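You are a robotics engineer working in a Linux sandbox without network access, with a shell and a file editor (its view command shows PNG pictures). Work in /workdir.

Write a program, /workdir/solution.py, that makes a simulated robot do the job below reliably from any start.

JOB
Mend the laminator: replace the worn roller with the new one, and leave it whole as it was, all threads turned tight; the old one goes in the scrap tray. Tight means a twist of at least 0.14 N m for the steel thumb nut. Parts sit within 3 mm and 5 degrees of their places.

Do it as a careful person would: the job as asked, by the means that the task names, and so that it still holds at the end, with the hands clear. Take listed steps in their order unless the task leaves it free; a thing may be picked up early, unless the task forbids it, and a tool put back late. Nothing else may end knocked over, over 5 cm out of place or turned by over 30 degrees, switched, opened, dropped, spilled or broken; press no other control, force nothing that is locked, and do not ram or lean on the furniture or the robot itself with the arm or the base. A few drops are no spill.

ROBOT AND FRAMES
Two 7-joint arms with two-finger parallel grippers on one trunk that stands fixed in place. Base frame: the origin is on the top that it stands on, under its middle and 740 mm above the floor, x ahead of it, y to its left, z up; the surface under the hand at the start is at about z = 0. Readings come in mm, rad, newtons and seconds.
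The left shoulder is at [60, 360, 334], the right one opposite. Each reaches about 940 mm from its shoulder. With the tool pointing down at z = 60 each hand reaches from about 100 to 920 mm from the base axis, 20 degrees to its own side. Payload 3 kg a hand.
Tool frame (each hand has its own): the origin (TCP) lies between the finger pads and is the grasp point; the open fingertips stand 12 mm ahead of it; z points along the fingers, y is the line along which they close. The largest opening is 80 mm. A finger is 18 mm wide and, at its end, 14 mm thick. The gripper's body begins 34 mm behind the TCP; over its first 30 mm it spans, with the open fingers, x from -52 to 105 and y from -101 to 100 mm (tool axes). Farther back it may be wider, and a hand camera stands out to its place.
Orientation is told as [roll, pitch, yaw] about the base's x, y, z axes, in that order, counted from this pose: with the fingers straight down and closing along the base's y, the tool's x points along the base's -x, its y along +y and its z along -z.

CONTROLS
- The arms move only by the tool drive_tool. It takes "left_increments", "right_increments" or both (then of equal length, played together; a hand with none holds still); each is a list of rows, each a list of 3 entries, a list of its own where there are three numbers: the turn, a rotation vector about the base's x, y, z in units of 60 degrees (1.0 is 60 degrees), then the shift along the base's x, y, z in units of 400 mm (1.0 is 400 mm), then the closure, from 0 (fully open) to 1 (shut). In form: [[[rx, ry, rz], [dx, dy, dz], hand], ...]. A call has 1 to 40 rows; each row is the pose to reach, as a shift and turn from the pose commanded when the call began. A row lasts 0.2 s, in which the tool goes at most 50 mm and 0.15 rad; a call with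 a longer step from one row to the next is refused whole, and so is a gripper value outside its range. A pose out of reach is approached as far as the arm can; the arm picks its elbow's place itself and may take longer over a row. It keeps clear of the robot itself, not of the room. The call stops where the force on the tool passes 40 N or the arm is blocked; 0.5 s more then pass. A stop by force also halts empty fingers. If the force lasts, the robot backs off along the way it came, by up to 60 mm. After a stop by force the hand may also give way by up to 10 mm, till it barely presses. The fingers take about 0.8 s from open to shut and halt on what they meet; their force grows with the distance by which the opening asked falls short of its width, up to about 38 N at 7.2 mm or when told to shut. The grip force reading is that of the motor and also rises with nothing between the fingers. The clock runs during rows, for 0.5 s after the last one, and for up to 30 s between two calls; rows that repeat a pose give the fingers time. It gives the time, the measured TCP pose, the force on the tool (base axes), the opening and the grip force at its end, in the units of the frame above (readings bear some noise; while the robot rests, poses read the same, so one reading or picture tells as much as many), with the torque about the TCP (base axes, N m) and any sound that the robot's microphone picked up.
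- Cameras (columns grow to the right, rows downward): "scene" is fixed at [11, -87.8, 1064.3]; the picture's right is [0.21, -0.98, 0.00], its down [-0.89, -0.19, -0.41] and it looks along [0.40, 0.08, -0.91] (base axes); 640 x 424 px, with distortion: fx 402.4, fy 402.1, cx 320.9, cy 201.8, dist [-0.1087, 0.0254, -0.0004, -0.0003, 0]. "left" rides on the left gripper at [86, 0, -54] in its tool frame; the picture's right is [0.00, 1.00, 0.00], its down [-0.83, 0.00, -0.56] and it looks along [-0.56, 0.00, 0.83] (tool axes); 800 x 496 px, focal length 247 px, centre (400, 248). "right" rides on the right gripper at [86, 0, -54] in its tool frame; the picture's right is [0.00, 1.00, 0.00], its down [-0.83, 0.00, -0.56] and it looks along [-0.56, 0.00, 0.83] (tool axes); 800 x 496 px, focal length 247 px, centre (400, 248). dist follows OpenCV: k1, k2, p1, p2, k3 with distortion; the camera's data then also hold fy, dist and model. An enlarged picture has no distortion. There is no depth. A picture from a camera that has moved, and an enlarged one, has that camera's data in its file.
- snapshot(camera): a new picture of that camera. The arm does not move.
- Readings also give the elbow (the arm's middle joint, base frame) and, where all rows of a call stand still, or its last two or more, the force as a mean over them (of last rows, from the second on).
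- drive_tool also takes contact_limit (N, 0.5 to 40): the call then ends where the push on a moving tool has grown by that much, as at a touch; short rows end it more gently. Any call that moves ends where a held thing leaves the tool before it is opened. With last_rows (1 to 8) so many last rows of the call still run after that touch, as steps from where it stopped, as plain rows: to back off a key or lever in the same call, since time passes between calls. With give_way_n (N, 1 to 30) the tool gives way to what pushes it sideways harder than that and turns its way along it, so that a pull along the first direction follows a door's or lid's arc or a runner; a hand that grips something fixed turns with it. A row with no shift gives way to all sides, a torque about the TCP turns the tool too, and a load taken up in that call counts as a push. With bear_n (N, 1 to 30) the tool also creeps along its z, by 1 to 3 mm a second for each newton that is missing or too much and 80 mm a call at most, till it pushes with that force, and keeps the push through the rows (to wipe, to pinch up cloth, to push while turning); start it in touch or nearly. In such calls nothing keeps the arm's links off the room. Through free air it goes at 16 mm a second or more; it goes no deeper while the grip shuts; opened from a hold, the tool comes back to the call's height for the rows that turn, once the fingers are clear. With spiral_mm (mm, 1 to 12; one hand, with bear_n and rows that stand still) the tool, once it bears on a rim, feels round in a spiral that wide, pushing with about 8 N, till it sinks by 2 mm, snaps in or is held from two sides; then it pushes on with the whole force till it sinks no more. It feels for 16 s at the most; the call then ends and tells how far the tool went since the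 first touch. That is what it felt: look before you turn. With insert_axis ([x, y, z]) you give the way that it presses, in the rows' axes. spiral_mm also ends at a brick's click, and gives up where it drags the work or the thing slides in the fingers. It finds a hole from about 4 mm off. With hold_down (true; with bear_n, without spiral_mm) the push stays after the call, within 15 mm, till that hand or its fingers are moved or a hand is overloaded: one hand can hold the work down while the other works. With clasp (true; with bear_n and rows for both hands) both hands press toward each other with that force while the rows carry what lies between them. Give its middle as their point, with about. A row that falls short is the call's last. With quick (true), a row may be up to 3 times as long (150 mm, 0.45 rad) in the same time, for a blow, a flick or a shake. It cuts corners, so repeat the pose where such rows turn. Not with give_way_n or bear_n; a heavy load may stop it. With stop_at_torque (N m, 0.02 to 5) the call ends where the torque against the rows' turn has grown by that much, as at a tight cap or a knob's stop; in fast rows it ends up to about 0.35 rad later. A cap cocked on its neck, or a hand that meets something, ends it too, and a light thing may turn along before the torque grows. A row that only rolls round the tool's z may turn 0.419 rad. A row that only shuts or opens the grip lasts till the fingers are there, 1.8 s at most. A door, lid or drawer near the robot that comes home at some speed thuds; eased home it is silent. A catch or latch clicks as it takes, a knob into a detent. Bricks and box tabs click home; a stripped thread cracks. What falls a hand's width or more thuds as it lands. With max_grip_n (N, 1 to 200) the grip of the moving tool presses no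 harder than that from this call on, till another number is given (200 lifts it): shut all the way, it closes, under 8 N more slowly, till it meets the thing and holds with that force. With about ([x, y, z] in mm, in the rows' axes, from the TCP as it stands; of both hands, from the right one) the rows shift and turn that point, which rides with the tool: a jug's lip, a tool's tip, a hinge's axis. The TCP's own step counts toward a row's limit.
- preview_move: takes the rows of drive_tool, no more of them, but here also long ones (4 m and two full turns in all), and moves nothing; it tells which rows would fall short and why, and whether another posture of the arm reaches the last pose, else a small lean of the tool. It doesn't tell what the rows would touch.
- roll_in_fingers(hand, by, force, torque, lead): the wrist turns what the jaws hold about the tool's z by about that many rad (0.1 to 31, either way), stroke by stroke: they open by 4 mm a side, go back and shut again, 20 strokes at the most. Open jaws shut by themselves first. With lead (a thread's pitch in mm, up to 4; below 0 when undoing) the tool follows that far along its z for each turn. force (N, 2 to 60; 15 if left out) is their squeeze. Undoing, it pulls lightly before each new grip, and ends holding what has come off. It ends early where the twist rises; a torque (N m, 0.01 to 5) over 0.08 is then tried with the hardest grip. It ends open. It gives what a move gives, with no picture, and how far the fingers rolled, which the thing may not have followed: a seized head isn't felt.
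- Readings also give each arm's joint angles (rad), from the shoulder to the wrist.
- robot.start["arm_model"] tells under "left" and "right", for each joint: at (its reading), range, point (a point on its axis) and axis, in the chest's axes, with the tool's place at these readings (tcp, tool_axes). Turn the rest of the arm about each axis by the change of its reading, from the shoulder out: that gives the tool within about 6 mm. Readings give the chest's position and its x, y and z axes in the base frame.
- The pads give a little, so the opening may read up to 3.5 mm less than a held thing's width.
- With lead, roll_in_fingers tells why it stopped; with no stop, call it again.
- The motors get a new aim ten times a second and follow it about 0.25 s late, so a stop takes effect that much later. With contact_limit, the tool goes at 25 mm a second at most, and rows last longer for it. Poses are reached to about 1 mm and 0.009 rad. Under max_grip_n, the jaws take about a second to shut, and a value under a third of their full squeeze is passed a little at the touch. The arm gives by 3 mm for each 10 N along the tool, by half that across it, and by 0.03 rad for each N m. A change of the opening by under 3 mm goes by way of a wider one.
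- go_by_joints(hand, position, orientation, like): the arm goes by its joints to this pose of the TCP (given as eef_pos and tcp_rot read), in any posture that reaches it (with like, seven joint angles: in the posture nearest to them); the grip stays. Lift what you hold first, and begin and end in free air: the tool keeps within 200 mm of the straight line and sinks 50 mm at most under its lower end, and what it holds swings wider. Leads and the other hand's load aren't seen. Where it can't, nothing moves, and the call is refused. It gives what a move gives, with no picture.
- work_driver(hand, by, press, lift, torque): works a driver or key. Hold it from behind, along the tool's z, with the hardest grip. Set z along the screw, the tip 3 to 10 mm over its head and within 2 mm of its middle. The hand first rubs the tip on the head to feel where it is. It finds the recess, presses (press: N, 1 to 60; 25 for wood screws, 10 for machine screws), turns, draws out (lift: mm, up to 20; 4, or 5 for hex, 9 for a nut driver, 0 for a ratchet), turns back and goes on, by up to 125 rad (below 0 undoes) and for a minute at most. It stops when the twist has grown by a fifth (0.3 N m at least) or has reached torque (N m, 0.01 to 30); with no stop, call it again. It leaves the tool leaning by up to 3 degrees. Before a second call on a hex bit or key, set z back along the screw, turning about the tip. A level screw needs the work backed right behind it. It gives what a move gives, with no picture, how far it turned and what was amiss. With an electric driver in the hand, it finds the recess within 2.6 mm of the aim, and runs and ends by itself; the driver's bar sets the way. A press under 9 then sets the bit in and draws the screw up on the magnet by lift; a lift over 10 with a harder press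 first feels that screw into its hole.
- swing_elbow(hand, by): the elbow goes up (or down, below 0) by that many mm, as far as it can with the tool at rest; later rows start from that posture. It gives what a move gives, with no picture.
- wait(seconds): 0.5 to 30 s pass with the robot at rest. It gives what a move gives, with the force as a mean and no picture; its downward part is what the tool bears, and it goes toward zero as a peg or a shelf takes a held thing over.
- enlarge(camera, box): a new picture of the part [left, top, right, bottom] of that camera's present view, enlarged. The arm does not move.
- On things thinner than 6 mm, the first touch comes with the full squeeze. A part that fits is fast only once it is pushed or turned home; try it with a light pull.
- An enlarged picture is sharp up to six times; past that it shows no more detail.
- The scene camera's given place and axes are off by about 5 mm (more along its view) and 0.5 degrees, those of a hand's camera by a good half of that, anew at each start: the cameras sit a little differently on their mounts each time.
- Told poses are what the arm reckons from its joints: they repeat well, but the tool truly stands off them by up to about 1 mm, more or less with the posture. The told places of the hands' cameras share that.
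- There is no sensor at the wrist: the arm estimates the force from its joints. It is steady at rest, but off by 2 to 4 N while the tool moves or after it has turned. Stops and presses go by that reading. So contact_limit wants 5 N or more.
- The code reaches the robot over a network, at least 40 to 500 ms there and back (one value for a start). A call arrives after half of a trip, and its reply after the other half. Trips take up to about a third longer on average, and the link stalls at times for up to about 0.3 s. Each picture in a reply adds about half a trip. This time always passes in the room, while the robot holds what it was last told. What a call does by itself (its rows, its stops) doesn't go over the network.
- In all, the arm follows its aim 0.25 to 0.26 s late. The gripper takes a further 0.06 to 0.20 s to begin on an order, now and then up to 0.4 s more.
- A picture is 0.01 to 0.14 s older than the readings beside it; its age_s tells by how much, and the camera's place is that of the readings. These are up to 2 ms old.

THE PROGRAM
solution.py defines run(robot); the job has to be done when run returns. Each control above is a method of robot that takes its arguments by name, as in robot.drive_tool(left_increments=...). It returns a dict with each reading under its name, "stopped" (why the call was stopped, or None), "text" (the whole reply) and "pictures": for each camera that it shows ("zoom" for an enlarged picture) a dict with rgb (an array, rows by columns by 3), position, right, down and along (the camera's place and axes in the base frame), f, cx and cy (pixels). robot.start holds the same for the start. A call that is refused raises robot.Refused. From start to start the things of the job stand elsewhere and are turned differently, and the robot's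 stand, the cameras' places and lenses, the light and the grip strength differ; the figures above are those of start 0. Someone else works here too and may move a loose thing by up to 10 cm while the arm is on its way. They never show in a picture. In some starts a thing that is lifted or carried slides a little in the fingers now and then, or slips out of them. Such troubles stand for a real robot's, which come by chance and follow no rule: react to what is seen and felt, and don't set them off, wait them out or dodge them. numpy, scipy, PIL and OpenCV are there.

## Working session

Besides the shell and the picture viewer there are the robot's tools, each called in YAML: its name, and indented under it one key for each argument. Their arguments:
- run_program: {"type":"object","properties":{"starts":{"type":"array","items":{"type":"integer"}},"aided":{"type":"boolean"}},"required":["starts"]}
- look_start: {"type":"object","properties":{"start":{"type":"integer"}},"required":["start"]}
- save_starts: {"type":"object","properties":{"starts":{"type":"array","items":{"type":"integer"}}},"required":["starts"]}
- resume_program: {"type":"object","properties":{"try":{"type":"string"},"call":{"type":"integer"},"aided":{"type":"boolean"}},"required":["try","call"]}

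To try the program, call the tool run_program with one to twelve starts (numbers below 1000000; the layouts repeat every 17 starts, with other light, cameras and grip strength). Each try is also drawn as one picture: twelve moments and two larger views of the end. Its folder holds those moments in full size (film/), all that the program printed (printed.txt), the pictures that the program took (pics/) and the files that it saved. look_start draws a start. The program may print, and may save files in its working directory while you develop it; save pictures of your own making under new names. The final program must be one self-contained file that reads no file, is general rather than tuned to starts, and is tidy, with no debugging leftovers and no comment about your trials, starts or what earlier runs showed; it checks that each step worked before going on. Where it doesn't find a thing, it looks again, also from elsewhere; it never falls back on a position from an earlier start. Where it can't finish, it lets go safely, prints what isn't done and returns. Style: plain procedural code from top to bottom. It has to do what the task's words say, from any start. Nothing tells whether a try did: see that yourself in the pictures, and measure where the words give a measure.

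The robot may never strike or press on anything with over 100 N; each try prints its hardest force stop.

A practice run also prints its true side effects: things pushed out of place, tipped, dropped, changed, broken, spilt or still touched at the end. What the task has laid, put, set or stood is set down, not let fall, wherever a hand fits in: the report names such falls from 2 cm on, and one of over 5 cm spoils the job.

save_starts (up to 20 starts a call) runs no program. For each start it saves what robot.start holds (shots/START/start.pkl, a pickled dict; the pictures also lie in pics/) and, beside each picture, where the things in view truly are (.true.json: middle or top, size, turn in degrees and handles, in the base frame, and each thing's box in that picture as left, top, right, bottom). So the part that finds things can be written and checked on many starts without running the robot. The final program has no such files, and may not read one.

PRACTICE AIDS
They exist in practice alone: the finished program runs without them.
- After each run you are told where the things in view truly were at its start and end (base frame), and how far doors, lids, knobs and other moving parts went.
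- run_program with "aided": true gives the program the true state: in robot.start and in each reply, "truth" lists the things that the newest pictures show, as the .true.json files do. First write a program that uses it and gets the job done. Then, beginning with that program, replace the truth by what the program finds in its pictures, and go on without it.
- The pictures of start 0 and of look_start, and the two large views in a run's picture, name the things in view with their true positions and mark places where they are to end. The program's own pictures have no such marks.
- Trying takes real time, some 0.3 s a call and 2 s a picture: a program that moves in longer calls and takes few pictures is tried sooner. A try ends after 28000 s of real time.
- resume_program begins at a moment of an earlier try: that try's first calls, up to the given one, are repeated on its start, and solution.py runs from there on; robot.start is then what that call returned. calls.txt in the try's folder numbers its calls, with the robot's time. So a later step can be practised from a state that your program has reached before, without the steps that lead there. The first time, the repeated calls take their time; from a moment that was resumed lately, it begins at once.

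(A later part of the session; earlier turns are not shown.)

```bash
cd /workdir; cat src/survey.py
```

```text
# ---------------------------------------------------------------- getting to know the bench

def gap_to(thing, points):
    """Level distance from points to the ground that a thing covers, below 0 inside."""
    out = np.abs((points - thing['p']) @ level(thing['R']))[..., :2] - np.divide(thing['kind']['size'][:2], 2)
    return norm(np.maximum(out, 0)) + np.minimum(out.max(-1), 0)


def lying():
    return [thing for thing in S['things'] if not thing['seated'] and thing['p'] is not None]


def park(robot, hand):
    """Raise the hand to where its camera overlooks the bench."""
    place = np.array([400, 330 * np.sign(S[hand]['shoulder'][1]), 520])
    if norm(S[hand]['p'] - place) > 10:
        travel(robot, hand, [(place, tool_axes(0, 0.55), None, 0)])


def rest_height(kind, p):
    """Height of the middle of a thing that lies level at p, on the bench or in the tray."""
    return kind['size'][2] / 2 + 4 * (kind is not TRAY and S['tray']['p'] is not None and gap_to(S['tray'], p) < 0)


def towards(view, p, z):
    """The point at height z on the line of sight through p."""
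    return view['eye'] + (p - view['eye']) * (z - view['eye'][2]) / (p[2] - view['eye'][2])


def open_bench(view, thing):
    """The map's cells where only this thing may lie, and that nothing tall hides from a view."""
    rays = [(MAP + (view['eye'] - MAP) * z / view['eye'][2], z) for z in np.arange(0, min(280, view['eye'][2]), 20)]
    others = [S['frame']] + [other for other in lying() if other is not thing and other['kind'] is not TRAY]
    return np.all([read_map(S['heights'], ray) <= z for ray, z in rays] + [gap_to(other, MAP) > 8 for other in others], 0)


def glimpses(views, thing, radius):
    """Views and rough poses that show the thing's tones: first on open bench, then on top of other things."""
    kind, weights = thing['kind'], 1.0 * S['bench']
    low = last = kind['size'][2] / 2
    if thing['p'] is not None:
        far, last = norm((MAP - thing['p'])[..., :2]), thing['p'][2]
        weights *= (far < radius) * (1 - 0.15 * np.minimum(far / 150, 1))
    dull = last < low + 5 and (kind is WORN or 'quarters' in kind)
    clear = [open_bench(view, thing) if dull else 1 for view in views]
    on_top, anywhere = [gap_to(S['frame'], MAP) < 20] * len(views), [1] * len(views)
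    untried = [weights.copy() for _ in views]
    plain, faint = NUTS[:2] if 'quarters' in kind else (kind, kind)
    for looks, z, where in ((kind, last, clear), (plain, low + 108, on_top), (faint, low, clear), (plain, low, clear),
                            (faint, low, clear), (plain, low, anywhere), (plain, low + 90, on_top),
                            (plain, low + 35, anywhere), (faint, low, anywhere)):
        found = [search(view, looks, z, left * cells) for view, left, cells in zip(views, untried, where)]
        for k in np.argsort([-score for score, _, _ in found]):
            score, p, R = found[k]
            if score > 0.2:
                untried[k] *= norm((MAP - p)[..., :2]) > 24
                log('glimpse', thing['name'], views[k]['hand'], 'score %.2f' % score, p, np.degrees(heading(R[:, 0])).round())  # DEBUG
                yield views[k], p, R


def hunches(views, thing):
    """Views and places to look at first for a nut, which is easily missed: where it was, and a stud beside that."""
    if 'quarters' in thing['kind'] and thing['p'] is not None:
        studs = [top - 2 * UP for top in S['frame']['p'] + NUT_TOPS @ S['frame']['R'].T if norm((top - thing['p'])[:2]) < 50]
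        for p in studs + [thing['p']]:
            view = min(views, key=lambda v: norm(v['eye'] - p))
            if in_sight(view, project(view, p[None])[0])[0]:
                yield view, p, thing['R']


def level_guesses(view, thing, p, R):
    """Ways in which a thing seen towards p may lie level on the bench: (kind, place, axes)."""
    guesses = [(kind, towards(view, p, rest_height(kind, p)), R @ rot_z(k * np.pi / 6))
               for kind in (NUTS if 'quarters' in thing['kind'] else [thing['kind']])
               for k in range(12 if kind.get('turns') == 1 else 1)]
    if thing['p'] is not None and norm(thing['p'] - p) < 60 and lies_level(thing):
        guesses.insert(0, (thing['kind'], thing['p'], thing['R']))
    return guesses


def odd_guesses(view, thing, p, R):
    """Ways in which a thing seen towards p may lie on other things or lean on them."""
    kind = thing['kind']
    guesses = [(kind, thing['p'], thing['R'])] if thing['p'] is not None and norm(thing['p'] - p) < 60 else []
    if 'quarters' in kind:
        return guesses + [(NUTS[quarters], p, rot_z(2 * np.pi * k / count) @ rot_y(pitch)) for quarters, pitch, count in
                          ((0, 0, 1), (0, -0.6, 6), (1, 0, 10), (2, 0.6, 6), (2, 0, 1)) for k in range(count)]
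    heights = kind['size'][2] / 2 + np.arange(0, min(121, view['eye'][2] - 60), 40)
    ones, others = ([towards(view, p + x * R[:, 0], z) for z in heights] for x in np.array([-0.5, 0.5]) * kind['size'][0])
    return guesses + [(kind, (a + b) / 2, rot_z(heading(b - a)) @ rot_y(-np.arcsin((b - a)[2] / norm(b - a))))
                      for a in ones for b in others]


def best_guess(view, guesses, slack):
    """Fit all guesses, and give the support, kind and pose of the one that explains most edges."""
    found = [(kind,) + fit(view, kind['parts'], p, R, slack, 12) for kind, p, R in guesses]
    kind, p, R, support = max(found, key=lambda f: (f[3] - 0.5) * len(visible_outlines(view, f[0]['parts'], *f[1:3])[0])
                              if 'quarters' in f[0] else f[3])
    if 'quarters' not in kind:
        return support, kind, p, level(R) @ rot_y(-np.arcsin(R[2, 0]))
    axis = R @ rot_y(-kind['quarters'] * np.pi / 2)[:, 2]
    angle = np.arccos(np.clip(axis[2], -1, 1))
    quarters = round(angle / (np.pi / 2))
    pitch = quarters * np.pi / 2 - angle
    pitch *= abs(pitch) > 0.15
    return support, NUTS[quarters], p, rot_z(heading(-axis)) @ rot_y(pitch) if pitch or quarters == 1 else S['frame']['R']


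def best_pose(view, thing, p, R):
    """Support, kind and pose for a thing glimpsed towards p; poses that clutter easily mimics count for less."""
    best = best_guess(view, level_guesses(view, thing, p, R), LEVEL)
    log('level', thing['name'], 'support %.2f' % best[0], best[1].get('quarters'), best[2], np.degrees(heading(best[3][:, 0])).round(1), truth_of(thing['name']))  # DEBUG
    support, kind, place, axes = best
    if support < 0.8 and kind is not TRAY:
        odd = best_guess(view, odd_guesses(view, thing, p, R), FREE)
        log('odd', thing['name'], 'support %.2f' % odd[0], odd[1].get('quarters'), odd[2], np.degrees([heading(odd[3][:, 0]), np.arcsin(odd[3][2, 0])]).round(1))  # DEBUG
        if odd[0] - 0.08 > support and -6 < odd[2][2] - odd[1]['size'][2] / 2 < 135:
            support, kind, place, axes = odd[0] - 0.08, *odd[1:]
    cluttered = kind is NUTS[1] and read_map(1.0 * open_bench(view, thing), place[None])[0] < 0.5
    return support - 0.08 * cluttered, kind, place, axes


def lies_level(thing):
    return abs(thing['R'][2, 0]) < 0.05 and thing['p'][2] < thing['kind']['size'][2] / 2 + 5


def spot(robot, views, thing, radius=2000, least=0.6):
    """Find a loose thing in the views, within radius of where it was; tells whether that worked."""
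    alike = [other for other in S['things'] if other is not thing and other['p'] is not None
             and other['kind']['patch'] == thing['kind']['patch']]
    best = None
    for view, p, R in chain(hunches(views, thing), glimpses(views, thing, radius)):
        view = enlarged(robot, view, p, max(thing['kind']['size']) / 2 + 30)
        support, kind, p, R = best_pose(view, thing, p, R)
        if support > least and all(norm(towards(view, p, other['p'][2]) - other['p']) > 16 or
                                   abs(p[2] - other['p'][2]) > 25 for other in alike):
            least, best = support, (view, kind, p, R)
            if support > SURE:
                break
    if best is None:
        log('no spot', thing['name'], truth_of(thing['name']))  # DEBUG
        return False
    view, kind, p, R = best
    reverse = kind['turns'] == 2 and R[:, 0] @ thing['R'][:, 0] < 0
    thing.update(kind=kind, p=p, R=R @ rot_z(np.pi * reverse))
    for nut in [thing] + alike if kind is NUT and p[2] > 100 else []:
        stud = S['frame']['p'] + S['frame']['R'] @ nut['seat'] + 6 * UP
        if not nut['seated'] and not thing['seated'] and norm(towards(view, p, stud[2]) - stud) < 8:
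            thing['seat'], nut['seat'] = nut['seat'], thing['seat']
            thing.update(seated=True, p=stud)
    return True


def seems_unmoved(views, thing):
    for _, p, R in glimpses(views, thing, 200):
        return norm(p - thing['p']) < 10 and ('quarters' in thing['kind'] or abs(R[:, 0] @ thing['R'][:, 0]) > 0.995)


def find(robot, thing):
    """Bring all loose things up to date from the parked cameras, and look from elsewhere if this one is missing."""
    views = [look(robot, hand) for hand in HANDS]
    for other in lying():
        if other is not thing and not seems_unmoved(views, other):
            spot(robot, views, other, 200, SURE)
    middle = S['frame']['p'] if thing['p'] is None else thing['p']
    places = [middle * [1, 1, 0] + [x, y, 330] for x, y in ((0, 0), (-120, 150), (-120, -150), (60, 300), (60, -300))]
    for least in (SURE if 'quarters' in thing['kind'] else 0.6, 0.55):
        if thing['seated'] or spot(robot, views, thing, least=least):
            return
        for place in places + [np.array([200.0, y, 330]) for y in (0, 560, -560)]:
            hand = min(HANDS, key=lambda h: abs(norm(place - S[h]['shoulder']) - 480))
            goals = [(place, tool_axes(yaw, 0.45), None, 0) for yaw in np.arange(6) * np.pi / 3]
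            if np.isfinite(least_cost(hand, goals)):
                travel(robot, hand, goals)
                found = spot(robot, [look(robot, hand)], thing, least=least)
                park(robot, hand)
                if found:
                    return
    raise Trouble('the %s is not to be seen' % thing['name'])


def map_bench(views):
    """Mark the bench and its bare parts."""
    bare = np.zeros(MAP_X.shape, bool)
    for view in views:
        pixels = project(view, MAP)[0]
        r, b, _ = np.moveaxis(tones_at(view, pixels), -1, 0)
        bare |= in_sight(view, pixels) & (np.abs(b - r) < 0.11) & (np.abs(r) < 0.15)
    patches, count = ndimage.label(ndimage.binary_opening(ndimage.binary_closing(bare), iterations=2))
    bare = patches == 1 + np.bincount(patches.ravel(), minlength=count + 2)[1:].argmax()
    if bare.sum() * CELL ** 2 < 2e5:
        raise Trouble('the bench is not in sight')
    S['edges'] = back, right, left = np.percentile(MAP_X[bare], 99.5), *np.percentile(MAP_Y[bare], [0.3, 99.7])
    S['bare'], S['bench'] = bare, (MAP_X > -60) & (MAP_X < back) & (MAP_Y > right) & (MAP_Y < left)
    for hand in HANDS:
        S['bench'] &= norm((MAP - S[hand]['shoulder'])[..., :2]) > 100


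def solid(p, R, size):
    return dict(p=p, R=R, kind=dict(size=size))


def find_leaflet(views):
    """The middle of the foot of the leaflet that leans behind the laminator and its axes, if there is one."""
    tall = S['bench'] & ~S['bare'] & (MAP_X > S['frame']['p'][0] + 55)
    for thing in lying():
        tall &= gap_to(thing, MAP) > 25
    patches, count = ndimage.label(ndimage.binary_opening(tall, iterations=3))
    if not count:
        return None
    covered = patches == 1 + np.bincount(patches.ravel())[1:].argmax()
    S['bench'] &= ~covered
    turned = [(MAP[covered] @ rot_z(yaw), rot_z(yaw)) for yaw in np.radians(np.arange(-40, 41))]
    cells, R = max(turned, key=lambda t: (t[0][:, 0] < t[0][:, 0].min() + 16).sum())
    foot = cells[cells[:, 0] < cells[:, 0].min() + 24]
    p = R @ [foot[:, 0].min() - 4, foot[:, 1].mean(), 0]
    view = min(views, key=lambda v: norm(v['eye'] - p))
    place, axes, support = best_fit(view, LEAFLET, [(p + y * R[:, 1], R) for y in (-80, -40, 0, 40, 80)], LEVEL, 24)
    log('LEAFLET', place, np.degrees(heading(axes[:, 0])), support)  # DEBUG
    return (place, level(axes)) if support > SURE else (p, R)


def map_fixtures(leaflet):
    """Set up boxes and a map of heights for what stays put: the robot's stand, laminator, leaflet and walls."""
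    frame, (back, right, left) = S['frame'], S['edges']
    foot = [solid(np.array([0, 0, 52.0]), np.eye(3), (144, 64, 104)), solid(28 * UP, np.eye(3), (100, 100, 56))]
    S['fixtures'] = foot + [solid(S[hand]['shoulder'] * [1, 1, 0], np.eye(3), (136, 136, 600)) for hand in HANDS]
    S['fixtures'] += [solid(frame['p'] * [1, 1, 0] + frame['R'] @ [x, 0, size[2] / 2], frame['R'], size)
                      for x, size in FRAME_BOXES]
    along, across = np.abs(np.moveaxis((MAP - frame['p']) @ frame['R'], -1, 0))[:2]
    heights = [np.select([(MAP_X > back) | (MAP_Y < right), MAP_Y > left], [900.0, 300.0], 0),
               np.select([along > 122, across < 18, (across < 41) & (along > 62)], [0, 125, 90], 0)]
    heights += [box['kind']['size'][2] * (gap_to(box, MAP) <= 0) for box in foot]
    if leaflet:
        p, R = leaflet
        slope = R @ rot_y(-np.pi / 3)
        S['fixtures'].append(solid(p + slope @ [153, 0, -40], slope, (310, 428, 84)))
        depth, across = np.moveaxis((MAP - p) @ R, -1, 0)[:2]
        heights.append(np.clip(1.73 * (depth + 8), 0, 275) * (depth < 205) * (np.abs(across) < 220))
    S['heights'] = np.max(heights, 0)
    S['room'] = distances(S['heights'])


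def map_all(robot, frame):
    """With the laminator at this pose, map the bench and the things on it from the parked cameras."""
    S['frame'], views = frame, [look(robot, hand) for hand in HANDS]
    map_bench(views)
    for thing in S['things']:
        if thing['seated']:
            thing.update(p=frame['p'] + frame['R'] @ thing['seat'], R=frame['R'])
        else:
            spot(robot, views, thing)
    map_fixtures(find_leaflet(views))


def survey(robot):
    """Park both hands, find the laminator and make a first map."""
    S['room'] = distances(np.select([(MAP_X > 780) | (np.abs(MAP_Y) > 660), MAP_X > 300], [900, 270], 130))
    for hand in sorted(HANDS, key=lambda h: -abs(S[h]['p'][1])):
        glide(robot, hand, S[hand]['p'] + 40 * UP, step=40)
        park(robot, hand)
    for hand in HANDS:
        view = look(robot, hand)
        near = MAP[(MAP_X[:, 0] > 150) & (MAP_X[:, 0] < 450)][:, np.abs(MAP_Y[0]) < 450]
        S[hand]['bench_tones'] = np.median(tones_at(view, project(view, near)[0]), (0, 1))
    for _ in range(3):
        views = [look(robot, hand) for hand in HANDS]
        map_bench(views)
        (score, p, R), view = max(((search(v, MACHINE, 101, 1.0 * S['bench']), v) for v in views), key=lambda m: m[0][0])
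        p, R, support = fit(view, MACHINE['parts'], p, R, LEVEL, 24)
        if score > 0.5 and support > 0.5:
            break
    else:
        raise Trouble('the laminator is not to be seen')
    map_all(robot, dict(kind=MACHINE, p=p, R=level(R)))


def nut_pixels(view):
    """Where the tops of the two seated nuts are in a view; NaN for one that is not seen well."""
    frame = S['frame']
    guesses = [(frame['p'] + z * UP, frame['R']) for z in (0, -6, 6, -12, 12)]
    p, R, _ = best_fit(view, MACHINE['parts'], guesses, LEVEL + [0, 0, 8, 0, 0, 0], 24)
    fits = [fit(view, NUT['parts'], top - 8.5 * UP, R, LEVEL + [0, 0, 4, 0, 0, 0]) for top in p + NUT_TOPS @ R.T]
    return [project(view, q + 8.5 * UP)[0] * (1 if support > 0.75 else np.nan) for q, _, support in fits]


def fit_mount(views, nuts):
    """The camera's error on its mount, the laminator's pose and the count of nuts' pixels that agree with them."""
    p, R = S['frame']['p'], S['frame']['R']
    scale = np.array([3, 3, 6, 0.005, 0.005, 0.005, 20, 20, 0.05])

    def offsets(c):
        tops = p + [c[6], c[7], 0] + NUT_TOPS @ (R @ rot_z(c[8])).T
        return np.array([project(remounted(view, c[:6]), tops)[0] for view in views]) - nuts

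    c = least_squares(lambda c: np.r_[np.arcsinh(np.nan_to_num(offsets(c)).ravel() / 0.5), c / scale],
                      np.zeros(9), x_scale=scale).x
    log('mount', c, 'res', norm(offsets(c)).ravel())  # DEBUG
    return c[:6], dict(kind=MACHINE, p=p + [c[6], c[7], 0], R=R @ rot_z(c[8])), (norm(offsets(c)) < 2).sum()


def calibrate(robot, hand):
    """Look at the two nuts from four sides, to learn how the camera sits and where this arm meets the laminator."""
    frame, views = S['frame'], []
    away = (frame['p'] - S[hand]['shoulder']) * [1, 1, 0]
    for height, first in ((114, 45), (135, 30), (160, 60)):
        place = frame['p'] + height * UP + away * max(0, 360 / norm(away) - 1)
        goals = [(place, frame['R'] @ tool_axes(np.radians(first + 90 * k)), None, 0) for k in range(4)]
        while np.isfinite(least_cost(hand, goals)):
            goals.pop(travel(robot, hand, goals))
            views.append(look(robot, hand))
        if len(views) > 2:
            mount, seen, agreeing = fit_mount(views, np.array([nut_pixels(view) for view in views]))
            if agreeing >= 6:
                S[hand].update(mount=mount, frame=seen)
                log('MOUNT', hand, [a.tolist() for a in (mount, S[hand]['bench_tones'], seen['p'], seen['R'])])  # DEBUG
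                return park(robot, hand)
    raise Trouble('the %s camera does not see the nuts well' % hand)
```

```bash
cd /workdir; sed -n 1,300p src/task.py
```

```text
# ---------------------------------------------------------------- grips and places

def seat_pose(hand, thing):
    frame = S[hand]['frame']
    return frame['p'] + frame['R'] @ thing['seat'], frame['R']


def hover_over(p):
    """The place from which the tool goes straight down to p: low over open bench, high near tall things."""
    low = p[2] < 40 and read_map(S['room'], np.array([[p[0], p[1], 60]]))[0] > 115
    return np.array([p[0], p[1], p[2] + 72 if low else 174])


def room_round(thing, points):
    """Distance from points to the nearest thing other than this one; of the tray, only the walls count."""
    gaps = []
    for box in S['fixtures'] + [other for other in S['things'] if other is not thing and other['p'] is not None]:
        out = np.abs((points - box['p']) @ box['R']) - np.divide(box['kind']['size'], 2)
        gaps.append(np.hypot(norm(out.clip(0)), out[..., :2].max(-1).clip(None, 0) * (box['kind'] is TRAY)))
    return np.min(gaps, 0)


def cramp(thing, p, R, opening):
    """A cost for the hand's body, or fingers that far apart, coming near other things with the tool at p."""
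    fingers = [[0, side * (opening / 2 + y), z, r] for y, z, r in ((7, 3, 9), (17, -20, 15)) for side in (-1, 1)]
    own = np.r_[HAND_BALLS[:-2], fingers]
    gaps = room_round(thing, p[..., None, :] + own[:, :3] @ R.T) - own[:, 3]
    body, fingers = gaps[..., :-4].min(-1), gaps[..., -4:].min(-1)
    return np.where(body < 0, np.inf, 0.04 * (18 - body).clip(0) ** 2 + (0.4 * (8 - fingers).clip(0) ** 2).clip(0, 40))


def goal_over(thing, p, R, cost):
    """The goal from which the tool goes down to a pose at the thing; places where it was blocked before cost more."""
    if thing['seat'] is None or norm(p - S['frame']['p'] - S['frame']['R'] @ thing['seat']) > 22:
        cost = cost + cramp(thing, p, R, thing['kind']['opening'])
    return hover_over(p), R, p, cost + grudge(p, R)


def grudge(p, R):
    return sum(5 + 10 * (R[:, 2] @ axes[:, 2] > 0.98 and abs(R[:, 1] @ axes[:, 1]) > 0.96)
               for place, axes in S['blocked'] if norm(p - place) < 12)


def grip_pose(p, R, grip):
    shift, height, lean, tilt = grip
    return p + R @ turn([tilt, 0, 0]) @ [-shift, 0, height], R @ tool_axes(0, lean, tilt)


def grip_goals(thing, p, R, any_grip):
    """Goals over a thing lying at this pose from which it can be gripped, and for each its turn and its grip."""
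    kind, goals, used = thing['kind'], [], []
    for grip in [kind['grip']] + any_grip * kind['other_grips']:
        oddness = np.abs(np.subtract(grip, kind['grip'])) @ [0.08, 0, 8, 0] + 10 * ('quarters' in kind and grip != kind['grip'])
        turns = 12 if 'quarters' in kind and grip != kind['grip'] else kind['turns']
        for yaw in 2 * np.pi * np.arange(turns) / turns:
            tcp, axes = grip_pose(p, R @ rot_z(yaw), grip)
            askew = kind is NUTS[1] and 3 * abs(np.sin(yaw)) + 9 * abs(np.sin(2 * yaw))
            goal = goal_over(thing, tcp, axes, oddness + askew + 14 * abs(axes[2, 1]))
            if goal[3] < (55 if any_grip else 25):
                goals.append(goal)
                used.append((yaw, grip))
    return goals, used


def plain_cost(hand, thing, poses):
    return least_cost(hand, [goal for p, R, *_ in poses for goal in grip_goals(thing, p, R, False)[0]])


def drag_goals(thing):
    """Goals from which shut fingertips can press on a thing and draw it to a roomier place, and the shifts to there."""
    length, width, height = thing['kind']['size']
    spine = np.outer(np.unique(np.linspace(-1, 1, 5) * max(0, length / 2 - 15)), thing['R'][:, 0])
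    shifts = np.concatenate([far * rot_z(np.arange(36) * np.pi / 18)[:, :, 0] for far in (40, 80, 120, 170, 230)])
    ways = np.linspace(0, 1, 12)[:, None, None] * shifts
    gaps = room_round(thing, thing['p'] + spine + ways[:, :, None]).min(2)
    ends = thing['p'] + shifts
    costs = norm(shifts) / 60 + ((120 - room_round(thing, ends)).clip(0) / 25) ** 2
    costs[(gaps.min(0) < min(gaps[0, 0], width / 2) - 2) | (read_map(1.0 * S['bench'], ends) < 1)] = np.inf
    best, found = np.argsort(costs)[:30], []
    for offset in spine:
        astray = (0.06 * norm(offset) - 0.04 * shifts[best] @ offset / norm(shifts[best]))
        for yaw, lean in product(np.arange(24) * np.pi / 12, (-0.5, -0.25, 0, 0.25, 0.5, 0.75)):
            R = S['frame']['R'] @ tool_axes(yaw, lean)
            p = thing['p'] + offset + height / 2 * UP - R @ [-9 * np.sign(lean), 0, 12]
            if cramp(thing, p, R, 0) < 30:
                total = costs[best] + astray + 4 * abs(lean) + grudge(p, R) + cramp(thing, p + ways[::2, best], R, 0).max(0)
                found.append(((hover_over(p), R, p, total.min()), shifts[best[total.argmin()]]))
    found = sorted(found, key=lambda f: f[0][3])[:100]
    return [goal for goal, _ in found], [shift for _, shift in found]


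def free_poses(thing, start, hands):
    """Poses with costs for the thing on bare bench, near start and in easy reach of these hands."""
    kind = thing['kind']
    half = max(kind['size']) / 2 - 15
    free = S['bare'] & S['bench'] & (MAP_X > 90) & (S['heights'] == 0)
    for other in [S['frame']] + [other for other in lying() if other is not thing]:
        free &= gap_to(other, MAP) > 0
    space = CELL * ndimage.distance_transform_edt(free)
    reach = [norm((MAP - S[hand]['shoulder'])[..., :2]) for hand in hands]
    base = norm((MAP - start)[..., :2]) / 100 + sum((np.maximum(0, np.abs(r - 490) - 110) / 35) ** 2 for r in reach)
    turnings = [rot_z(k * np.pi / 6) for k in range(12 // kind['turns'])]
    gaps = np.array([read_map(space, MAP + np.linspace(-half, half, 5)[:, None, None, None] * R[:, 0]).min(0) for R in turnings])
    costs, poses = np.where(gaps > 45, base + (np.maximum(0, 120 - gaps) / 25) ** 2, np.inf), []
    while len(poses) < 10 + 7 * len(turnings) and np.isfinite(costs.min()):
        k, i, j = np.unravel_index(costs.argmin(), costs.shape)
        poses.append((MAP[i, j] + kind['size'][2] / 2 * UP, turnings[k], costs[k, i, j]))
        costs[k, norm(MAP - MAP[i, j]) < 70] = np.inf
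    return [(p, R, cost - poses[0][2]) for p, R, cost in poses]


def tray_poses():
    p, R = S['tray']['p'] * [1, 1, 0] + 23 * UP, S['tray']['R']
    return [(p + R @ [x, y, 16 * abs(roll)], R @ rot_z(yaw) @ turn([roll, 0, 0]), 0.08 * abs(y) + 5 * abs(roll) + 8 * abs(yaw))
            for y, roll in ((0, 0), (12, 0), (-12, 0), (10, -0.25), (-10, 0.25)) for x in (-17, 17) for yaw in (0, -0.24, 0.24)]


# ---------------------------------------------------------------- taking and putting

def move_to(robot, hand, p, R=None, **options):
    """Glide to a pose, and make sure of having arrived."""
    reply = glide(robot, hand, p, R, **options)
    if 'left the tool' in (reply['stopped'] or '') or norm(S[hand]['p'] - p) > 3.5:
        raise Trouble('the %s hand fell short: %s' % (hand, reply['stopped']))


def holding(hand, thing):
    least, most = thing['kind']['widths']
    return S[hand]['closure'] == 1 and least < S[hand]['width'] < most


def take_up(hand, thing, p, R):
    """Note that the hand holds the thing, which is at this pose."""
    arm, (length, _, height) = S[hand], thing['kind']['size']
    offset, axes = (p - arm['p']) @ arm['R'], arm['R'].T @ R
    line = offset + np.linspace(-1, 1, 5)[:, None] * (length / 2 - 15) * axes[:, 0]
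    arm.update(holds=thing, offset=offset, axes=axes, load=np.c_[line, np.full(5, 9 + height / 2)])
    thing.update(seated=False, p=p, R=level(R))


def look_in_hand(robot, hand):
    """See how the held thing sits in the fingers now; tells whether that worked."""
    arm = S[hand]
    thing, view = arm['holds'], look(robot, hand, past_load=False)
    if arm['width'] < 8:
        raise Trouble('the %s has left the fingers' % thing['name'])
    small = 'quarters' in thing['kind']
    for angles in [[0]] if small else [[0], [-0.08, 0.08, -0.17, 0.17]]:
        guesses = [(arm['p'] + arm['R'] @ rot_y(a) @ arm['offset'] - sunk * UP, arm['R'] @ rot_y(a) @ arm['axes'])
                   for sunk in ((0, 3, 6, 9, -3) if small else (0, 6)) for a in angles]
        p, R, support = best_fit(view, thing['kind']['parts'], guesses, *((PLUMB, 1) if small else (LOOSE, 6)))
        log('in hand', thing['name'], 'support %.2f' % support, p, 'moved', (p - arm['p']) @ arm['R'] - arm['offset'], np.degrees(turn_of(arm['R'].T @ R @ arm['axes'].T)), truth_of(thing['name']))  # DEBUG
        if support > 0.7 and holding(hand, thing):
            take_up(hand, thing, p, R)
            return True
    return False


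def centre_on_stud(robot, hand, nut):
    """Set the open fingers upright round a nut on its stud; gives the nut's height over its seat."""
    p, R = seat_pose(hand, nut)
    seen, _, support = best_fit(look(robot, hand), NUT['parts'], [(p + z * UP, R) for z in (0, 3, 6, 9)], PLUMB, 0.5)
    log('on stud', 'support %.2f' % support, seen - p, S[hand]['p'] - p, truth_of('nut'))  # DEBUG
    if support < 0.65:
        nut['seated'] = False
        raise Trouble('the %s is not on its stud' % nut['name'])
    nut['p'] = np.r_[p[:2], seen[2]]
    S[hand]['closure'] = 1 - NUT['opening'] / 80
    glide(robot, hand, *grip_pose(nut['p'], level(-S[hand]['R']), NUT['grip']))
    return seen[2] - p[2]


def roll(robot, hand, way, **options):
    """Turn a nut on its stud, down (way 1) or up (-1); gives the reason for stopping early."""
    reply = note(robot.roll_in_fingers(hand=hand, by=31 * way, force=20, lead=1.25 * way, **options))
    log('roll', hand, S[hand]['p'], S[hand]['width'], reply.get('fingers rolled'), reply['stopped'], reply['clock'])  # DEBUG
    return reply['stopped'] or ''


def unscrew(robot, hand, nut):
    """Turn a nut up till it comes off, or is seen to stand at the end of the thread."""
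    centre_on_stud(robot, hand, nut)
    for call in range(6):
        stopped = roll(robot, hand, -1)
        if 'come off' in stopped or (centre_on_stud(robot, hand, nut) > 6.8 and (stopped or call > 2)):
            return
    raise Trouble('the %s does not follow the turning' % nut['name'])


def come_to_grip(robot, hand, thing, any_grip):
    """Bring the open fingers down round a thing, watching that it stays where it is; gives the grip."""
    for _ in range(5):
        if thing['seated']:
            thing['p'], thing['R'] = seat_pose(hand, thing)
        before = dict(thing)
        goals, used = grip_goals(thing, thing['p'], thing['R'], any_grip)
        yaw, grip = used[travel(robot, hand, goals)]
        if not thing['seated'] and not spot(robot, [look(robot, hand)], thing, 130):
            raise Trouble('the %s is not where it was' % thing['name'])
        if thing['kind']['turns'] > 2 and thing['R'][:, 2] @ before['R'][:, 2] > 0.98:
            thing['R'] = before['R']
        if thing['kind'] is before['kind'] and thing['seated'] == before['seated'] and stayed(thing, before):
            break
    else:
        raise Trouble('the %s does not lie still' % thing['name'])
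    p, R = grip_pose(thing['p'], thing['R'] @ rot_z(yaw), grip)
    S[hand]['closure'] = 1 - thing['kind']['opening'] / 80
    move_to(robot, hand, hover_over(p), R)
    glide(robot, hand, p, R, step=10, contact_limit=12)
    if norm(S[hand]['p'] - p) > (3.5 if grip == thing['kind']['grip'] else 5.5):
        S['blocked'] += [] if thing['seated'] else [(p, R)]
        raise Trouble('the fingers did not get down round the %s' % thing['name'])
    if not thing['seated']:
        slack = LEVEL if lies_level(thing) else LOOSE
        seen, _, support = fit(look(robot, hand), thing['kind']['parts'], thing['p'], thing['R'], slack, 6)
        log('at grip', thing['name'], 'support %.2f' % support, seen, seen - thing['p'], truth_of(thing['name']))  # DEBUG
        if support < 0.45 or norm(seen - thing['p']) > 5:
            raise Trouble('the %s is not between the fingers' % thing['name'])
    return grip


def stayed(thing, before):
    return norm(thing['p'] - before['p']) < 10 and thing['R'][:, 0] @ before['R'][:, 0] > 0.995


def pick_up(robot, hand, thing, any_grip):
    """Take a thing and lift it; tells whether that was with its plain grip."""
    arm = S[hand]
    grip = come_to_grip(robot, hand, thing, any_grip)
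    offset = (thing['p'] - arm['p']) @ arm['R'] * [1, 0, 1]
    axes = tool_axes(0, *grip[2:]).T if thing['kind']['turns'] > 2 else arm['R'].T @ thing['R']
    if thing['kind'] is NUT and thing['seated']:
        unscrew(robot, hand, thing)
    jaws(robot, hand, 0, max_grip_n=200)
    if not holding(hand, thing):
        raise Trouble('the fingers did not get the %s' % thing['name'])
    top = hover_over(arm['p'])
    move_to(robot, hand, arm['p'] + 8 * UP, step=4, contact_limit=15)
    take_up(hand, thing, arm['p'] + arm['R'] @ offset, arm['R'] @ axes)
    chaos(robot, hand, 'lift')  # DEBUG
    move_to(robot, hand, top, step=8)
    chaos(robot, hand, 'top')  # DEBUG
    return grip == thing['kind']['grip']


def drag(robot, hand, thing, goals, shifts):
    """Press lightly on a thing with shut fingertips, and draw it over the bench."""
    arm, before = S[hand], dict(thing)
    k = travel(robot, hand, goals)
    if not spot(robot, [look(robot, hand)], thing, 130) or norm(thing['p'] - before['p']) > 15:
        raise Trouble('the %s is not where it was' % thing['name'])
    p, R = goals[k][2] + thing['p'] - before['p'], goals[k][1]
    S['blocked'].append((p, R))
    arm['closure'] = 0.98
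    move_to(robot, hand, hover_over(p), R)
    move_to(robot, hand, p + 14 * UP, R, step=10, contact_limit=10)
    if not glide(robot, hand, p - 8 * UP, R, step=2, contact_limit=6)['stopped']:
        raise Trouble('the fingertips did not meet the %s' % thing['name'])
    glide(robot, hand, arm['p'] - 2.5 * UP)
    glide(robot, hand, arm['p'] + shifts[k], step=8, contact_limit=20)
    thing['p'] = thing['p'] + (arm['p'] - p) * [1, 1, 0]
    rise(robot, hand)


def tool_for(hand, p, R):
    """The tool's pose that gives the held thing this pose."""
    axes = R @ S[hand]['axes'].T
    return p - axes @ S[hand]['offset'], axes


def carry_over(robot, hand, poses, reversing=0):
    """Carry the held thing over one of these poses with costs, turned any way that looks the same; gives the one chosen."""
    thing = S[hand]['holds']
    turns = thing['kind']['turns']
    poses = [(p, R @ rot_z(2 * np.pi * k / turns), cost + reversing * k) for p, R, cost in poses for k in range(turns)]
    goals = [goal_over(thing, *tool_for(hand, p, R), cost) for p, R, cost in poses]
    chosen = poses[travel(robot, hand, goals)][:2]
    chaos(robot, hand, 'over')  # DEBUG
    return chosen


def release(robot, hand, p, R):
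    """Open the fingers round a thing that now rests at this pose."""
    thing = S[hand]['holds']
    thing.update(p=p, R=level(R))
    S[hand]['holds'] = None
    jaws(robot, hand, thing['kind']['opening'])


def rise(robot, hand):
    p = S[hand]['p']
    glide(robot, hand, np.maximum(p, hover_over(p)), step=15)
    if S[hand]['holds'] is None:
        jaws(robot, hand, 80)


def lay_down(robot, hand, p, R):
    """Set the held thing down from over this pose, and see that it lies there."""
```

```bash
cd /workdir; sed -n 300,560p src/task.py; cat src/dbg.py
```

```text
    """Set the held thing down from over this pose, and see that it lies there."""
    thing = S[hand]['holds']
    seen = look_in_hand(robot, hand)
    tcp, axes = tool_for(hand, p, R)
    move_to(robot, hand, hover_over(tcp), axes)
    glide(robot, hand, tcp - 0.5 * UP, axes, step=8, contact_limit=8)
    if S[hand]['width'] < 8 or norm(S[hand]['p'] - tcp) > (8 if seen else 20):
        raise Trouble('the %s was not brought down' % thing['name'])
    release(robot, hand, p, R)
    rise(robot, hand)
    if not spot(robot, [look(robot, hand)], thing, 130):
        raise Trouble('the %s is not where it was set down' % thing['name'])


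def put_on_bench(robot, hand, taker):
    """Lay the held thing on bare bench, where the taker can get it with its plain grip."""
    thing = S[hand]['holds']
    poses = free_poses(thing, S[hand]['p'], {hand, taker})
    p, R = carry_over(robot, hand, [(p, R, cost + min(25, plain_cost(taker, thing, [(p, R)]))) for p, R, cost in poses])
    try:
        lay_down(robot, hand, p, R)
    except Trouble:
        S['bare'] &= norm((MAP - p)[..., :2]) > 30
        raise


def on_bench(thing):
    """Whether the thing lies the right way up on the bench itself."""
    return (not thing['seated'] and lies_level(thing) and not thing['kind'].get('quarters')
            and gap_to(S['tray'], thing['p']) > 0 and gap_to(S['frame'], thing['p']) > 0)


def put_in_tray(robot, hand):
    thing, tray = S[hand]['holds'], S['tray']
    for _ in range(4):
        before = dict(tray)
        p, R = carry_over(robot, hand, tray_poses())
        if not spot(robot, [look(robot, hand)], tray, 150):
            raise Trouble('the tray is not where it was')
        if stayed(tray, before):
            break
    else:
        raise Trouble('the tray does not stand still')
    lay_down(robot, hand, p, R)
    if not in_tray(thing):
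        raise Trouble('the %s is not inside the tray' % thing['name'])


def in_tray(thing):
    ends = thing['p'] + np.outer([-75, 75], thing['R'][:, 0])
    return not thing['seated'] and gap_to(S['tray'], ends).max() < -10 and ends[:, 2].max() < 38


def put_in_seat(robot, hand):
    """Feel the held thing down into its seat in the laminator, and let go of it there."""
    arm, thing = S[hand], S[hand]['holds']
    kind, (p, R) = thing['kind'], seat_pose(hand, thing)
    p, R = carry_over(robot, hand, [(p + 7.5 * (kind is NUT) * UP, R, 0)], 6 * (kind is BAR))
    for spiral in (5, 7, 9):
        if not look_in_hand(robot, hand):
            raise Trouble('the %s sits askew in the fingers' % thing['name'])
        tcp, axes = tool_for(hand, p, R)
        move_to(robot, hand, hover_over(tcp), axes)
        move_to(robot, hand, tcp + kind['entry'] * UP, axes, step=10, contact_limit=12)
        reply = note(robot.drive_tool(**{hand + '_increments': [[[0, 0, 0], [0, 0, 0], 1]] * 5},
                                      bear_n=kind['press'], spiral_mm=spiral, insert_axis=[0, 0, -1]))
        log('feel', thing['name'], arm['p'] - tcp, arm['force'], arm['width'], [v for k, v in reply.items() if 'spiral' in k or 'felt' in k], reply['stopped'], reply['clock'])  # DEBUG
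        if holding(hand, thing) and -5.5 < arm['p'][2] - tcp[2] < 2.5:
            release(robot, hand, arm['p'] + arm['R'] @ arm['offset'], R)
            thing['seated'] = True
            return
        move_to(robot, hand, hover_over(arm['p']), step=8)
    raise Trouble('the %s does not go into its seat' % thing['name'])


def twist_stood(robot, hand):
    """Grip a nut hard and turn it on in small steps; gives the twist that it stands then."""
    jaws(robot, hand, 0, max_grip_n=200)
    resting = note(robot.wait(seconds=0.5))[hand + '_wrist_torque'][2]
    for _ in range(6):
        glide(robot, hand, R=rot_z(-0.05) @ S[hand]['R'])
        twist = note(robot.wait(seconds=0.5))[hand + '_wrist_torque'][2] - resting
        log('twist', resting, twist, S[hand]['p'])  # DEBUG
        if twist > 0.3:
            break
    jaws(robot, hand, NUT['opening'])
    return twist


def screw_down(robot, hand, nut):
    """Turn a nut that rests on its stud down, till it is tight."""
    for _ in range(7):
        if (centre_on_stud(robot, hand, nut) < 9.5 and 'torque asked' in roll(robot, hand, 1, torque=0.25)
                and twist_stood(robot, hand) > 0.25):
            return
    raise Trouble('the %s does not get tight' % nut['name'])


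def seen_seated(robot, hand, thing):
    """Look down on the thing's seat, and tell whether it is in there."""
    p, R = seat_pose(hand, thing)
    seen, axes, support = fit(look(robot, hand), thing['kind']['parts'], p, R, *((PLUMB, 1) if thing['kind'] is NUT else (LOOSE, 4)))
    log('seated?', thing['name'], 'support %.2f' % support, seen - p, np.degrees(turn_of(R.T @ axes)), truth_of(thing['name']))  # DEBUG
    return support > 0.5 and norm(seen - p) < 4.5 and (thing['kind'] is NUT or axes[:, 0] @ R[:, 0] > 0.997)


# ---------------------------------------------------------------- the job

def choose_hands(thing, target):
    """The hand to take the thing, the hand that reaches its target best, and whether it must be laid down between."""
    here, there = {}, {}
    for hand in HANDS:
        pose = seat_pose(hand, thing) if thing['seated'] else (thing['p'], thing['R'])
        goals = [] if target == 'bench' else tray_poses() if target == 'tray' else [seat_pose(hand, thing)]
        upright = dict(thing, kind=NUT) if 'quarters' in thing['kind'] else thing
        here[hand] = S[hand]['mishaps'] + plain_cost(hand, thing, [pose])
        there[hand] = S[hand]['mishaps'] + plain_cost(hand, upright, goals) if goals else 0
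    hand, taker = min(HANDS, key=lambda h: here[h] + there[h]), min(HANDS, key=there.get)
    log('STEP', thing['name'], target, A(*here.values()), A(*there.values()), hand)  # DEBUG
    relay = here[hand] > 25 + S[hand]['mishaps'] or there[hand] > there[taker] + 12 or not (thing['seated'] or on_bench(thing))
    return min(HANDS, key=here.get) if relay else hand, taker, relay


def best_hand(goals):
    """The cost of the best of these goals, and the hand for it."""
    return min((S[hand]['mishaps'] + least_cost(hand, goals), hand) for hand in HANDS)


def drag_if_cramped(robot, thing, grip_cost):
    """Draw a thing on the bench to a roomier place, if that is much easier than gripping it; tells whether it was."""
    if grip_cost < 28 or thing['p'][2] > thing['kind']['size'][2] / 2 + 14 or gap_to(S['tray'], thing['p']) < 0:
        return False
    goals, shifts = drag_goals(thing)
    cost, hand = best_hand(goals)
    log('DRAG?', thing['name'], grip_cost, cost, hand)  # DEBUG
    if not cost + 15 < grip_cost:
        return False
    drag(robot, hand, thing, goals, shifts)
    return True


def attempt(robot, thing, target):
    """One go at bringing a thing to the 'bench', the 'tray' or its 'seat'; tells whether it is there now."""
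    if S['tray']['p'] is None:
        find(robot, S['tray'])
    find(robot, thing)
    if (target == 'bench' and on_bench(thing)) or (target == 'tray' and in_tray(thing)):
        return True
    hand, taker, relay = choose_hands(thing, target)
    if relay and not thing['seated']:
        cost, hand = best_hand(grip_goals(thing, thing['p'], thing['R'], True)[0])
        if drag_if_cramped(robot, thing, cost):
            return False
    S[hand]['mishaps'] += 3
    plain = pick_up(robot, hand, thing, relay and not thing['seated'])
    quarters = thing['kind'].get('quarters')
    if quarters and plain:
        thing['kind'] = NUTS[quarters - 1]
        S[hand]['axes'] = S[hand]['axes'] @ rot_y(-1.5)
    if relay or quarters or target == 'bench':
        put_on_bench(robot, hand, hand if target == 'bench' else taker)
    elif target == 'tray':
        put_in_tray(robot, hand)
    else:
        put_in_seat(robot, hand)
        if thing['kind'] is NUT:
            screw_down(robot, hand, thing)
        rise(robot, hand)
        if not seen_seated(robot, hand, thing):
            thing['seated'] = thing['kind'] is NUT
            raise Trouble('the %s does not sit in its place' % thing['name'])
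    S[hand]['mishaps'] -= 3
    return on_bench(thing) if target == 'bench' else in_tray(thing) if target == 'tray' else thing['seated']


def let_go(robot, hand):
    """Lower the held thing straight down till it rests, and open the fingers."""
    arm = S[hand]
    glide(robot, hand, arm['p'] * [1, 1, 0] + 12 * UP, step=10, contact_limit=8)
    release(robot, hand, arm['p'] + arm['R'] @ arm['offset'], arm['R'] @ arm['axes'])
    rise(robot, hand)


def clear_hands(robot):
    """Set down what a hand still holds, and park both."""
    note(robot.wait(seconds=0.5))
    for hand in HANDS:
        arm = S[hand]
        for tries_left in (4, 3, 2, 1, 0):
            if arm['holds'] is not None and arm['width'] < 8:
                arm['holds']['p'] = arm['p'] * [1, 1, 0] + arm['holds']['kind']['size'][2] / 2 * UP
                arm['holds'] = None
            if arm['holds'] is not None and tries_left < 2:
                let_go(robot, hand)
            if arm['holds'] is None and arm['closure'] == 1:
                jaws(robot, hand, arm['width'] + 18)
            if arm['p'][2] < hover_over(arm['p'])[2] - 5 and (arm['closure'] or clearance(hand, arm['q'][None])[0] < 4):
                rise(robot, hand)
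            try:
                if arm['holds'] is not None:
                    put_on_bench(robot, hand, hand)
                if arm['closure']:
                    jaws(robot, hand, 80)
                park(robot, hand)
                break
            except Trouble as trouble:
                print('While clearing the hands:', trouble)


def bring(robot, thing, target):
    """Go on trying till the thing is at its target, with both hands parked."""
    S['blocked'], troubles = [], 0
    for hand in HANDS:
        S[hand]['mishaps'] = 0
    for _ in range(20):
        dump(robot, thing, target)  # DEBUG
        try:
            done = attempt(robot, thing, target)
        except Trouble as trouble:
            print('Trying again:', trouble)
            log('TROUBLE', trouble, truth_now(robot))  # DEBUG
            done, troubles = False, troubles + 1
        clear_hands(robot)
        if done:
            return
        if troubles > 8:
            break
    raise Trouble('the %s could not be brought to the %s' % (thing['name'], target))


def new_thing(name, kind, seat=None, seated=False):
    return dict(name=name, kind=kind, seat=seat, seated=seated, p=None, R=np.eye(3))


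def run(robot):
    robot = spy(robot)  # DEBUG
    read_arms(robot.start)
    S['tray'] = new_thing('tray', TRAY)
    new, worn = new_thing('new roller', ROLLER, -26 * UP), new_thing('worn roller', WORN, -26 * UP, True)
    bar = new_thing('bar', BAR, 0 * UP, True)
    nuts = [new_thing(name, NUT, top - 8.5 * UP, True) for name, top in zip(('first nut', 'second nut'), NUT_TOPS)]
    S['things'] = [S['tray'], new, worn, bar] + nuts
    steps = [(nuts[0], 'bench'), (nuts[1], 'bench'), (bar, 'bench'), (worn, 'tray'),
             (new, 'seat'), (bar, 'seat'), (nuts[0], 'seat'), (nuts[1], 'seat'), (worn, 'tray')]
    try:
        survey(robot)
        for hand in HANDS:
            calibrate(robot, hand)
        map_all(robot, S['left']['frame'])
        while steps:
            bring(robot, *steps[0])
            steps.pop(0)
        print('Done.')
    except Trouble as trouble:
        print('Stopped: %s. Not done: %s.' % (trouble, ', '.join('%s to the %s' % (t['name'], to) for t, to in steps)))
        clear_hands(robot)
np.set_printoptions(suppress=True, precision=2, linewidth=200)
def log(*a):
    with open('log.txt', 'a') as f: print(*a, file=f)
def short(r, skip='left_'):
    return '; '.join(l for l in r['text'].split('\n') if not l.startswith((skip, 'chest'))).replace('left_','').replace('right_','')
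def tr(robot, names=('nut',), cam='scene'):
    out = []
    for t in robot.snapshot(camera=cam).get('truth', []):
        if any(n in t['name'] for n in names): print('   T', t['name'], t.get('centre'), t['yaw'], t.get('tilt'), t.get('foot_top_z')); out.append(t)
    return out
def proj(c, P):
    d = np.asarray(P, float) - c['position']
    z = d @ c['along']
    return np.stack([c['cx'] + c['f'] * (d @ c['right']) / z, c['cy'] + c['f'] * (d @ c['down']) / z], -1)
def shot(robot, h, *zz):
    c = robot.snapshot(camera=h)['pictures'][h]
    for P, rad in zz:
        u = proj(c, P); r = rad * c['f'] / np.linalg.norm(np.array(P) - c['position'])
        box = [int(max(0, u[0] - r)), int(max(0, u[1] - r * .62)), int(min(c['rgb'].shape[1], u[0] + r)), int(min(c['rgb'].shape[0], u[1] + r * .62))]
        try: robot.enlarge(camera=h, box=box)
        except robot.Refused as e: print(e)
A = lambda *a: np.array(a, float)
rad = np.radians
TRUTH = {}
def fmt(t): return '%s %s y%s t%s z%s' % (t['name'][:6], [round(a) for a in t.get('centre', t.get('top'))], t['yaw'], t.get('tilt'), t.get('foot_top_z'))
def truth_of(name):
    key = 'nut' if 'nut' in name else {'tray': 'scrap', 'new roller': 'roller', 'bar': 'pressure'}.get(name, name)
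    return '|T ' + '; '.join(fmt(t) for t in TRUTH.get('last', []) if (key in t['name'] if key == 'nut' else t['name'].startswith(key)))
def truth_now(robot):
    return '|T ' + '; '.join(fmt(t) for t in robot.snapshot(camera='scene').get('truth', []) if 'leaf' not in t['name']) if 'last' in TRUTH else ''
class spy:
    def __init__(self, robot): self.r, self.n = robot, 0
    def __getattr__(self, k):
        f = getattr(self.r, k)
        if k in ('start', 'Refused'): return f
        def g(**a):
            try: r = f(**a)
            except self.r.Refused as e:
                self.why = str(e); self.n += 1; raise
            self.n += 1
            if k == 'enlarge': log('pic', self.n, 'zoom', 'w', None, a['camera'])
            if k == 'snapshot':
                if 'truth' in r: TRUTH['last'] = r['truth']
                log('pic', self.n, a['camera'], 'w', r.get(a['camera'] + '_width'))
            for kk, v in r.items():
                if 'sound' in kk and v: log('SOUND', self.n, v)
            return r
        return g

KINDS = dict(NUT=NUT, RIM=NUTS[1], HEAD=NUTS[2], BAR=BAR, ROLLER=ROLLER, WORN=WORN, TRAY=TRAY, MACHINE=MACHINE)
import pickle as _pk, io as _io, zlib as _zl, base64 as _b64
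class _P(_pk.Pickler):
    def persistent_id(self, o): return next((k for k, v in KINDS.items() if v is o), None)
class _U(_pk.Unpickler):
    def persistent_load(self, k): return KINDS[k]
def dump(robot, thing, target):
    b = _io.BytesIO(); _P(b).dump({k: v for k, v in S.items() if k != 'room'})
    open('state_%03d.bin' % robot.n, 'wb').write(_zl.compress(b.getvalue()))
    log('BRING', robot.n, thing['name'], target); CHAOS['step'] = (thing['name'], target)
def undump(blob):
    S.update(_U(_io.BytesIO(_zl.decompress(blob))).load())
    S['frame'] = S['left']['frame']; S['room'] = distances(S['heights'])

CHAOS = dict(p=0.0, done=set(), rng=None)
def chaos(robot, hand, stage):
    arm = S[hand]
    if not CHAOS['p'] or arm['holds'] is None: return
    if CHAOS['rng'] is None: CHAOS['rng'] = np.random.default_rng(int(robot.start['pictures']['scene']['rgb'].sum()))
    rng = CHAOS['rng']
    if CHAOS.get('step') in CHAOS['done'] or rng.random() > CHAOS['p'] * dict(lift=0.2, top=0.5, over=0.8)[stage]: return
    CHAOS['done'].add(CHAOS.get('step'))
    a = rng.uniform(0, 2 * np.pi)
    d = A(0, 0, rng.uniform(20, 45)) if stage == 'lift' else A(np.cos(a), np.sin(a), 0) * rng.uniform(10, 90)
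    spin = 0 if stage == 'lift' else rng.uniform(-0.4, 0.4)
    w = 1 - (arm['width'] + 12) / 80
    rows = [[[0, 0, spin * k / 6], (d * k / 6 / 400).tolist(), 1 if k < 2 else w] for k in range(1, 7)]
    note(robot.drive_tool(**{hand + '_increments': rows}))
    note(robot.wait(seconds=1))
    glide(robot, hand, arm['p'] + 15 * UP)
    jaws(robot, hand, 0)
    log('CHAOS', stage, arm['holds']['name'], arm['p'], arm['width'])
    raise Trouble('CHAOS %s %s' % (stage, arm['holds']['name']))
```

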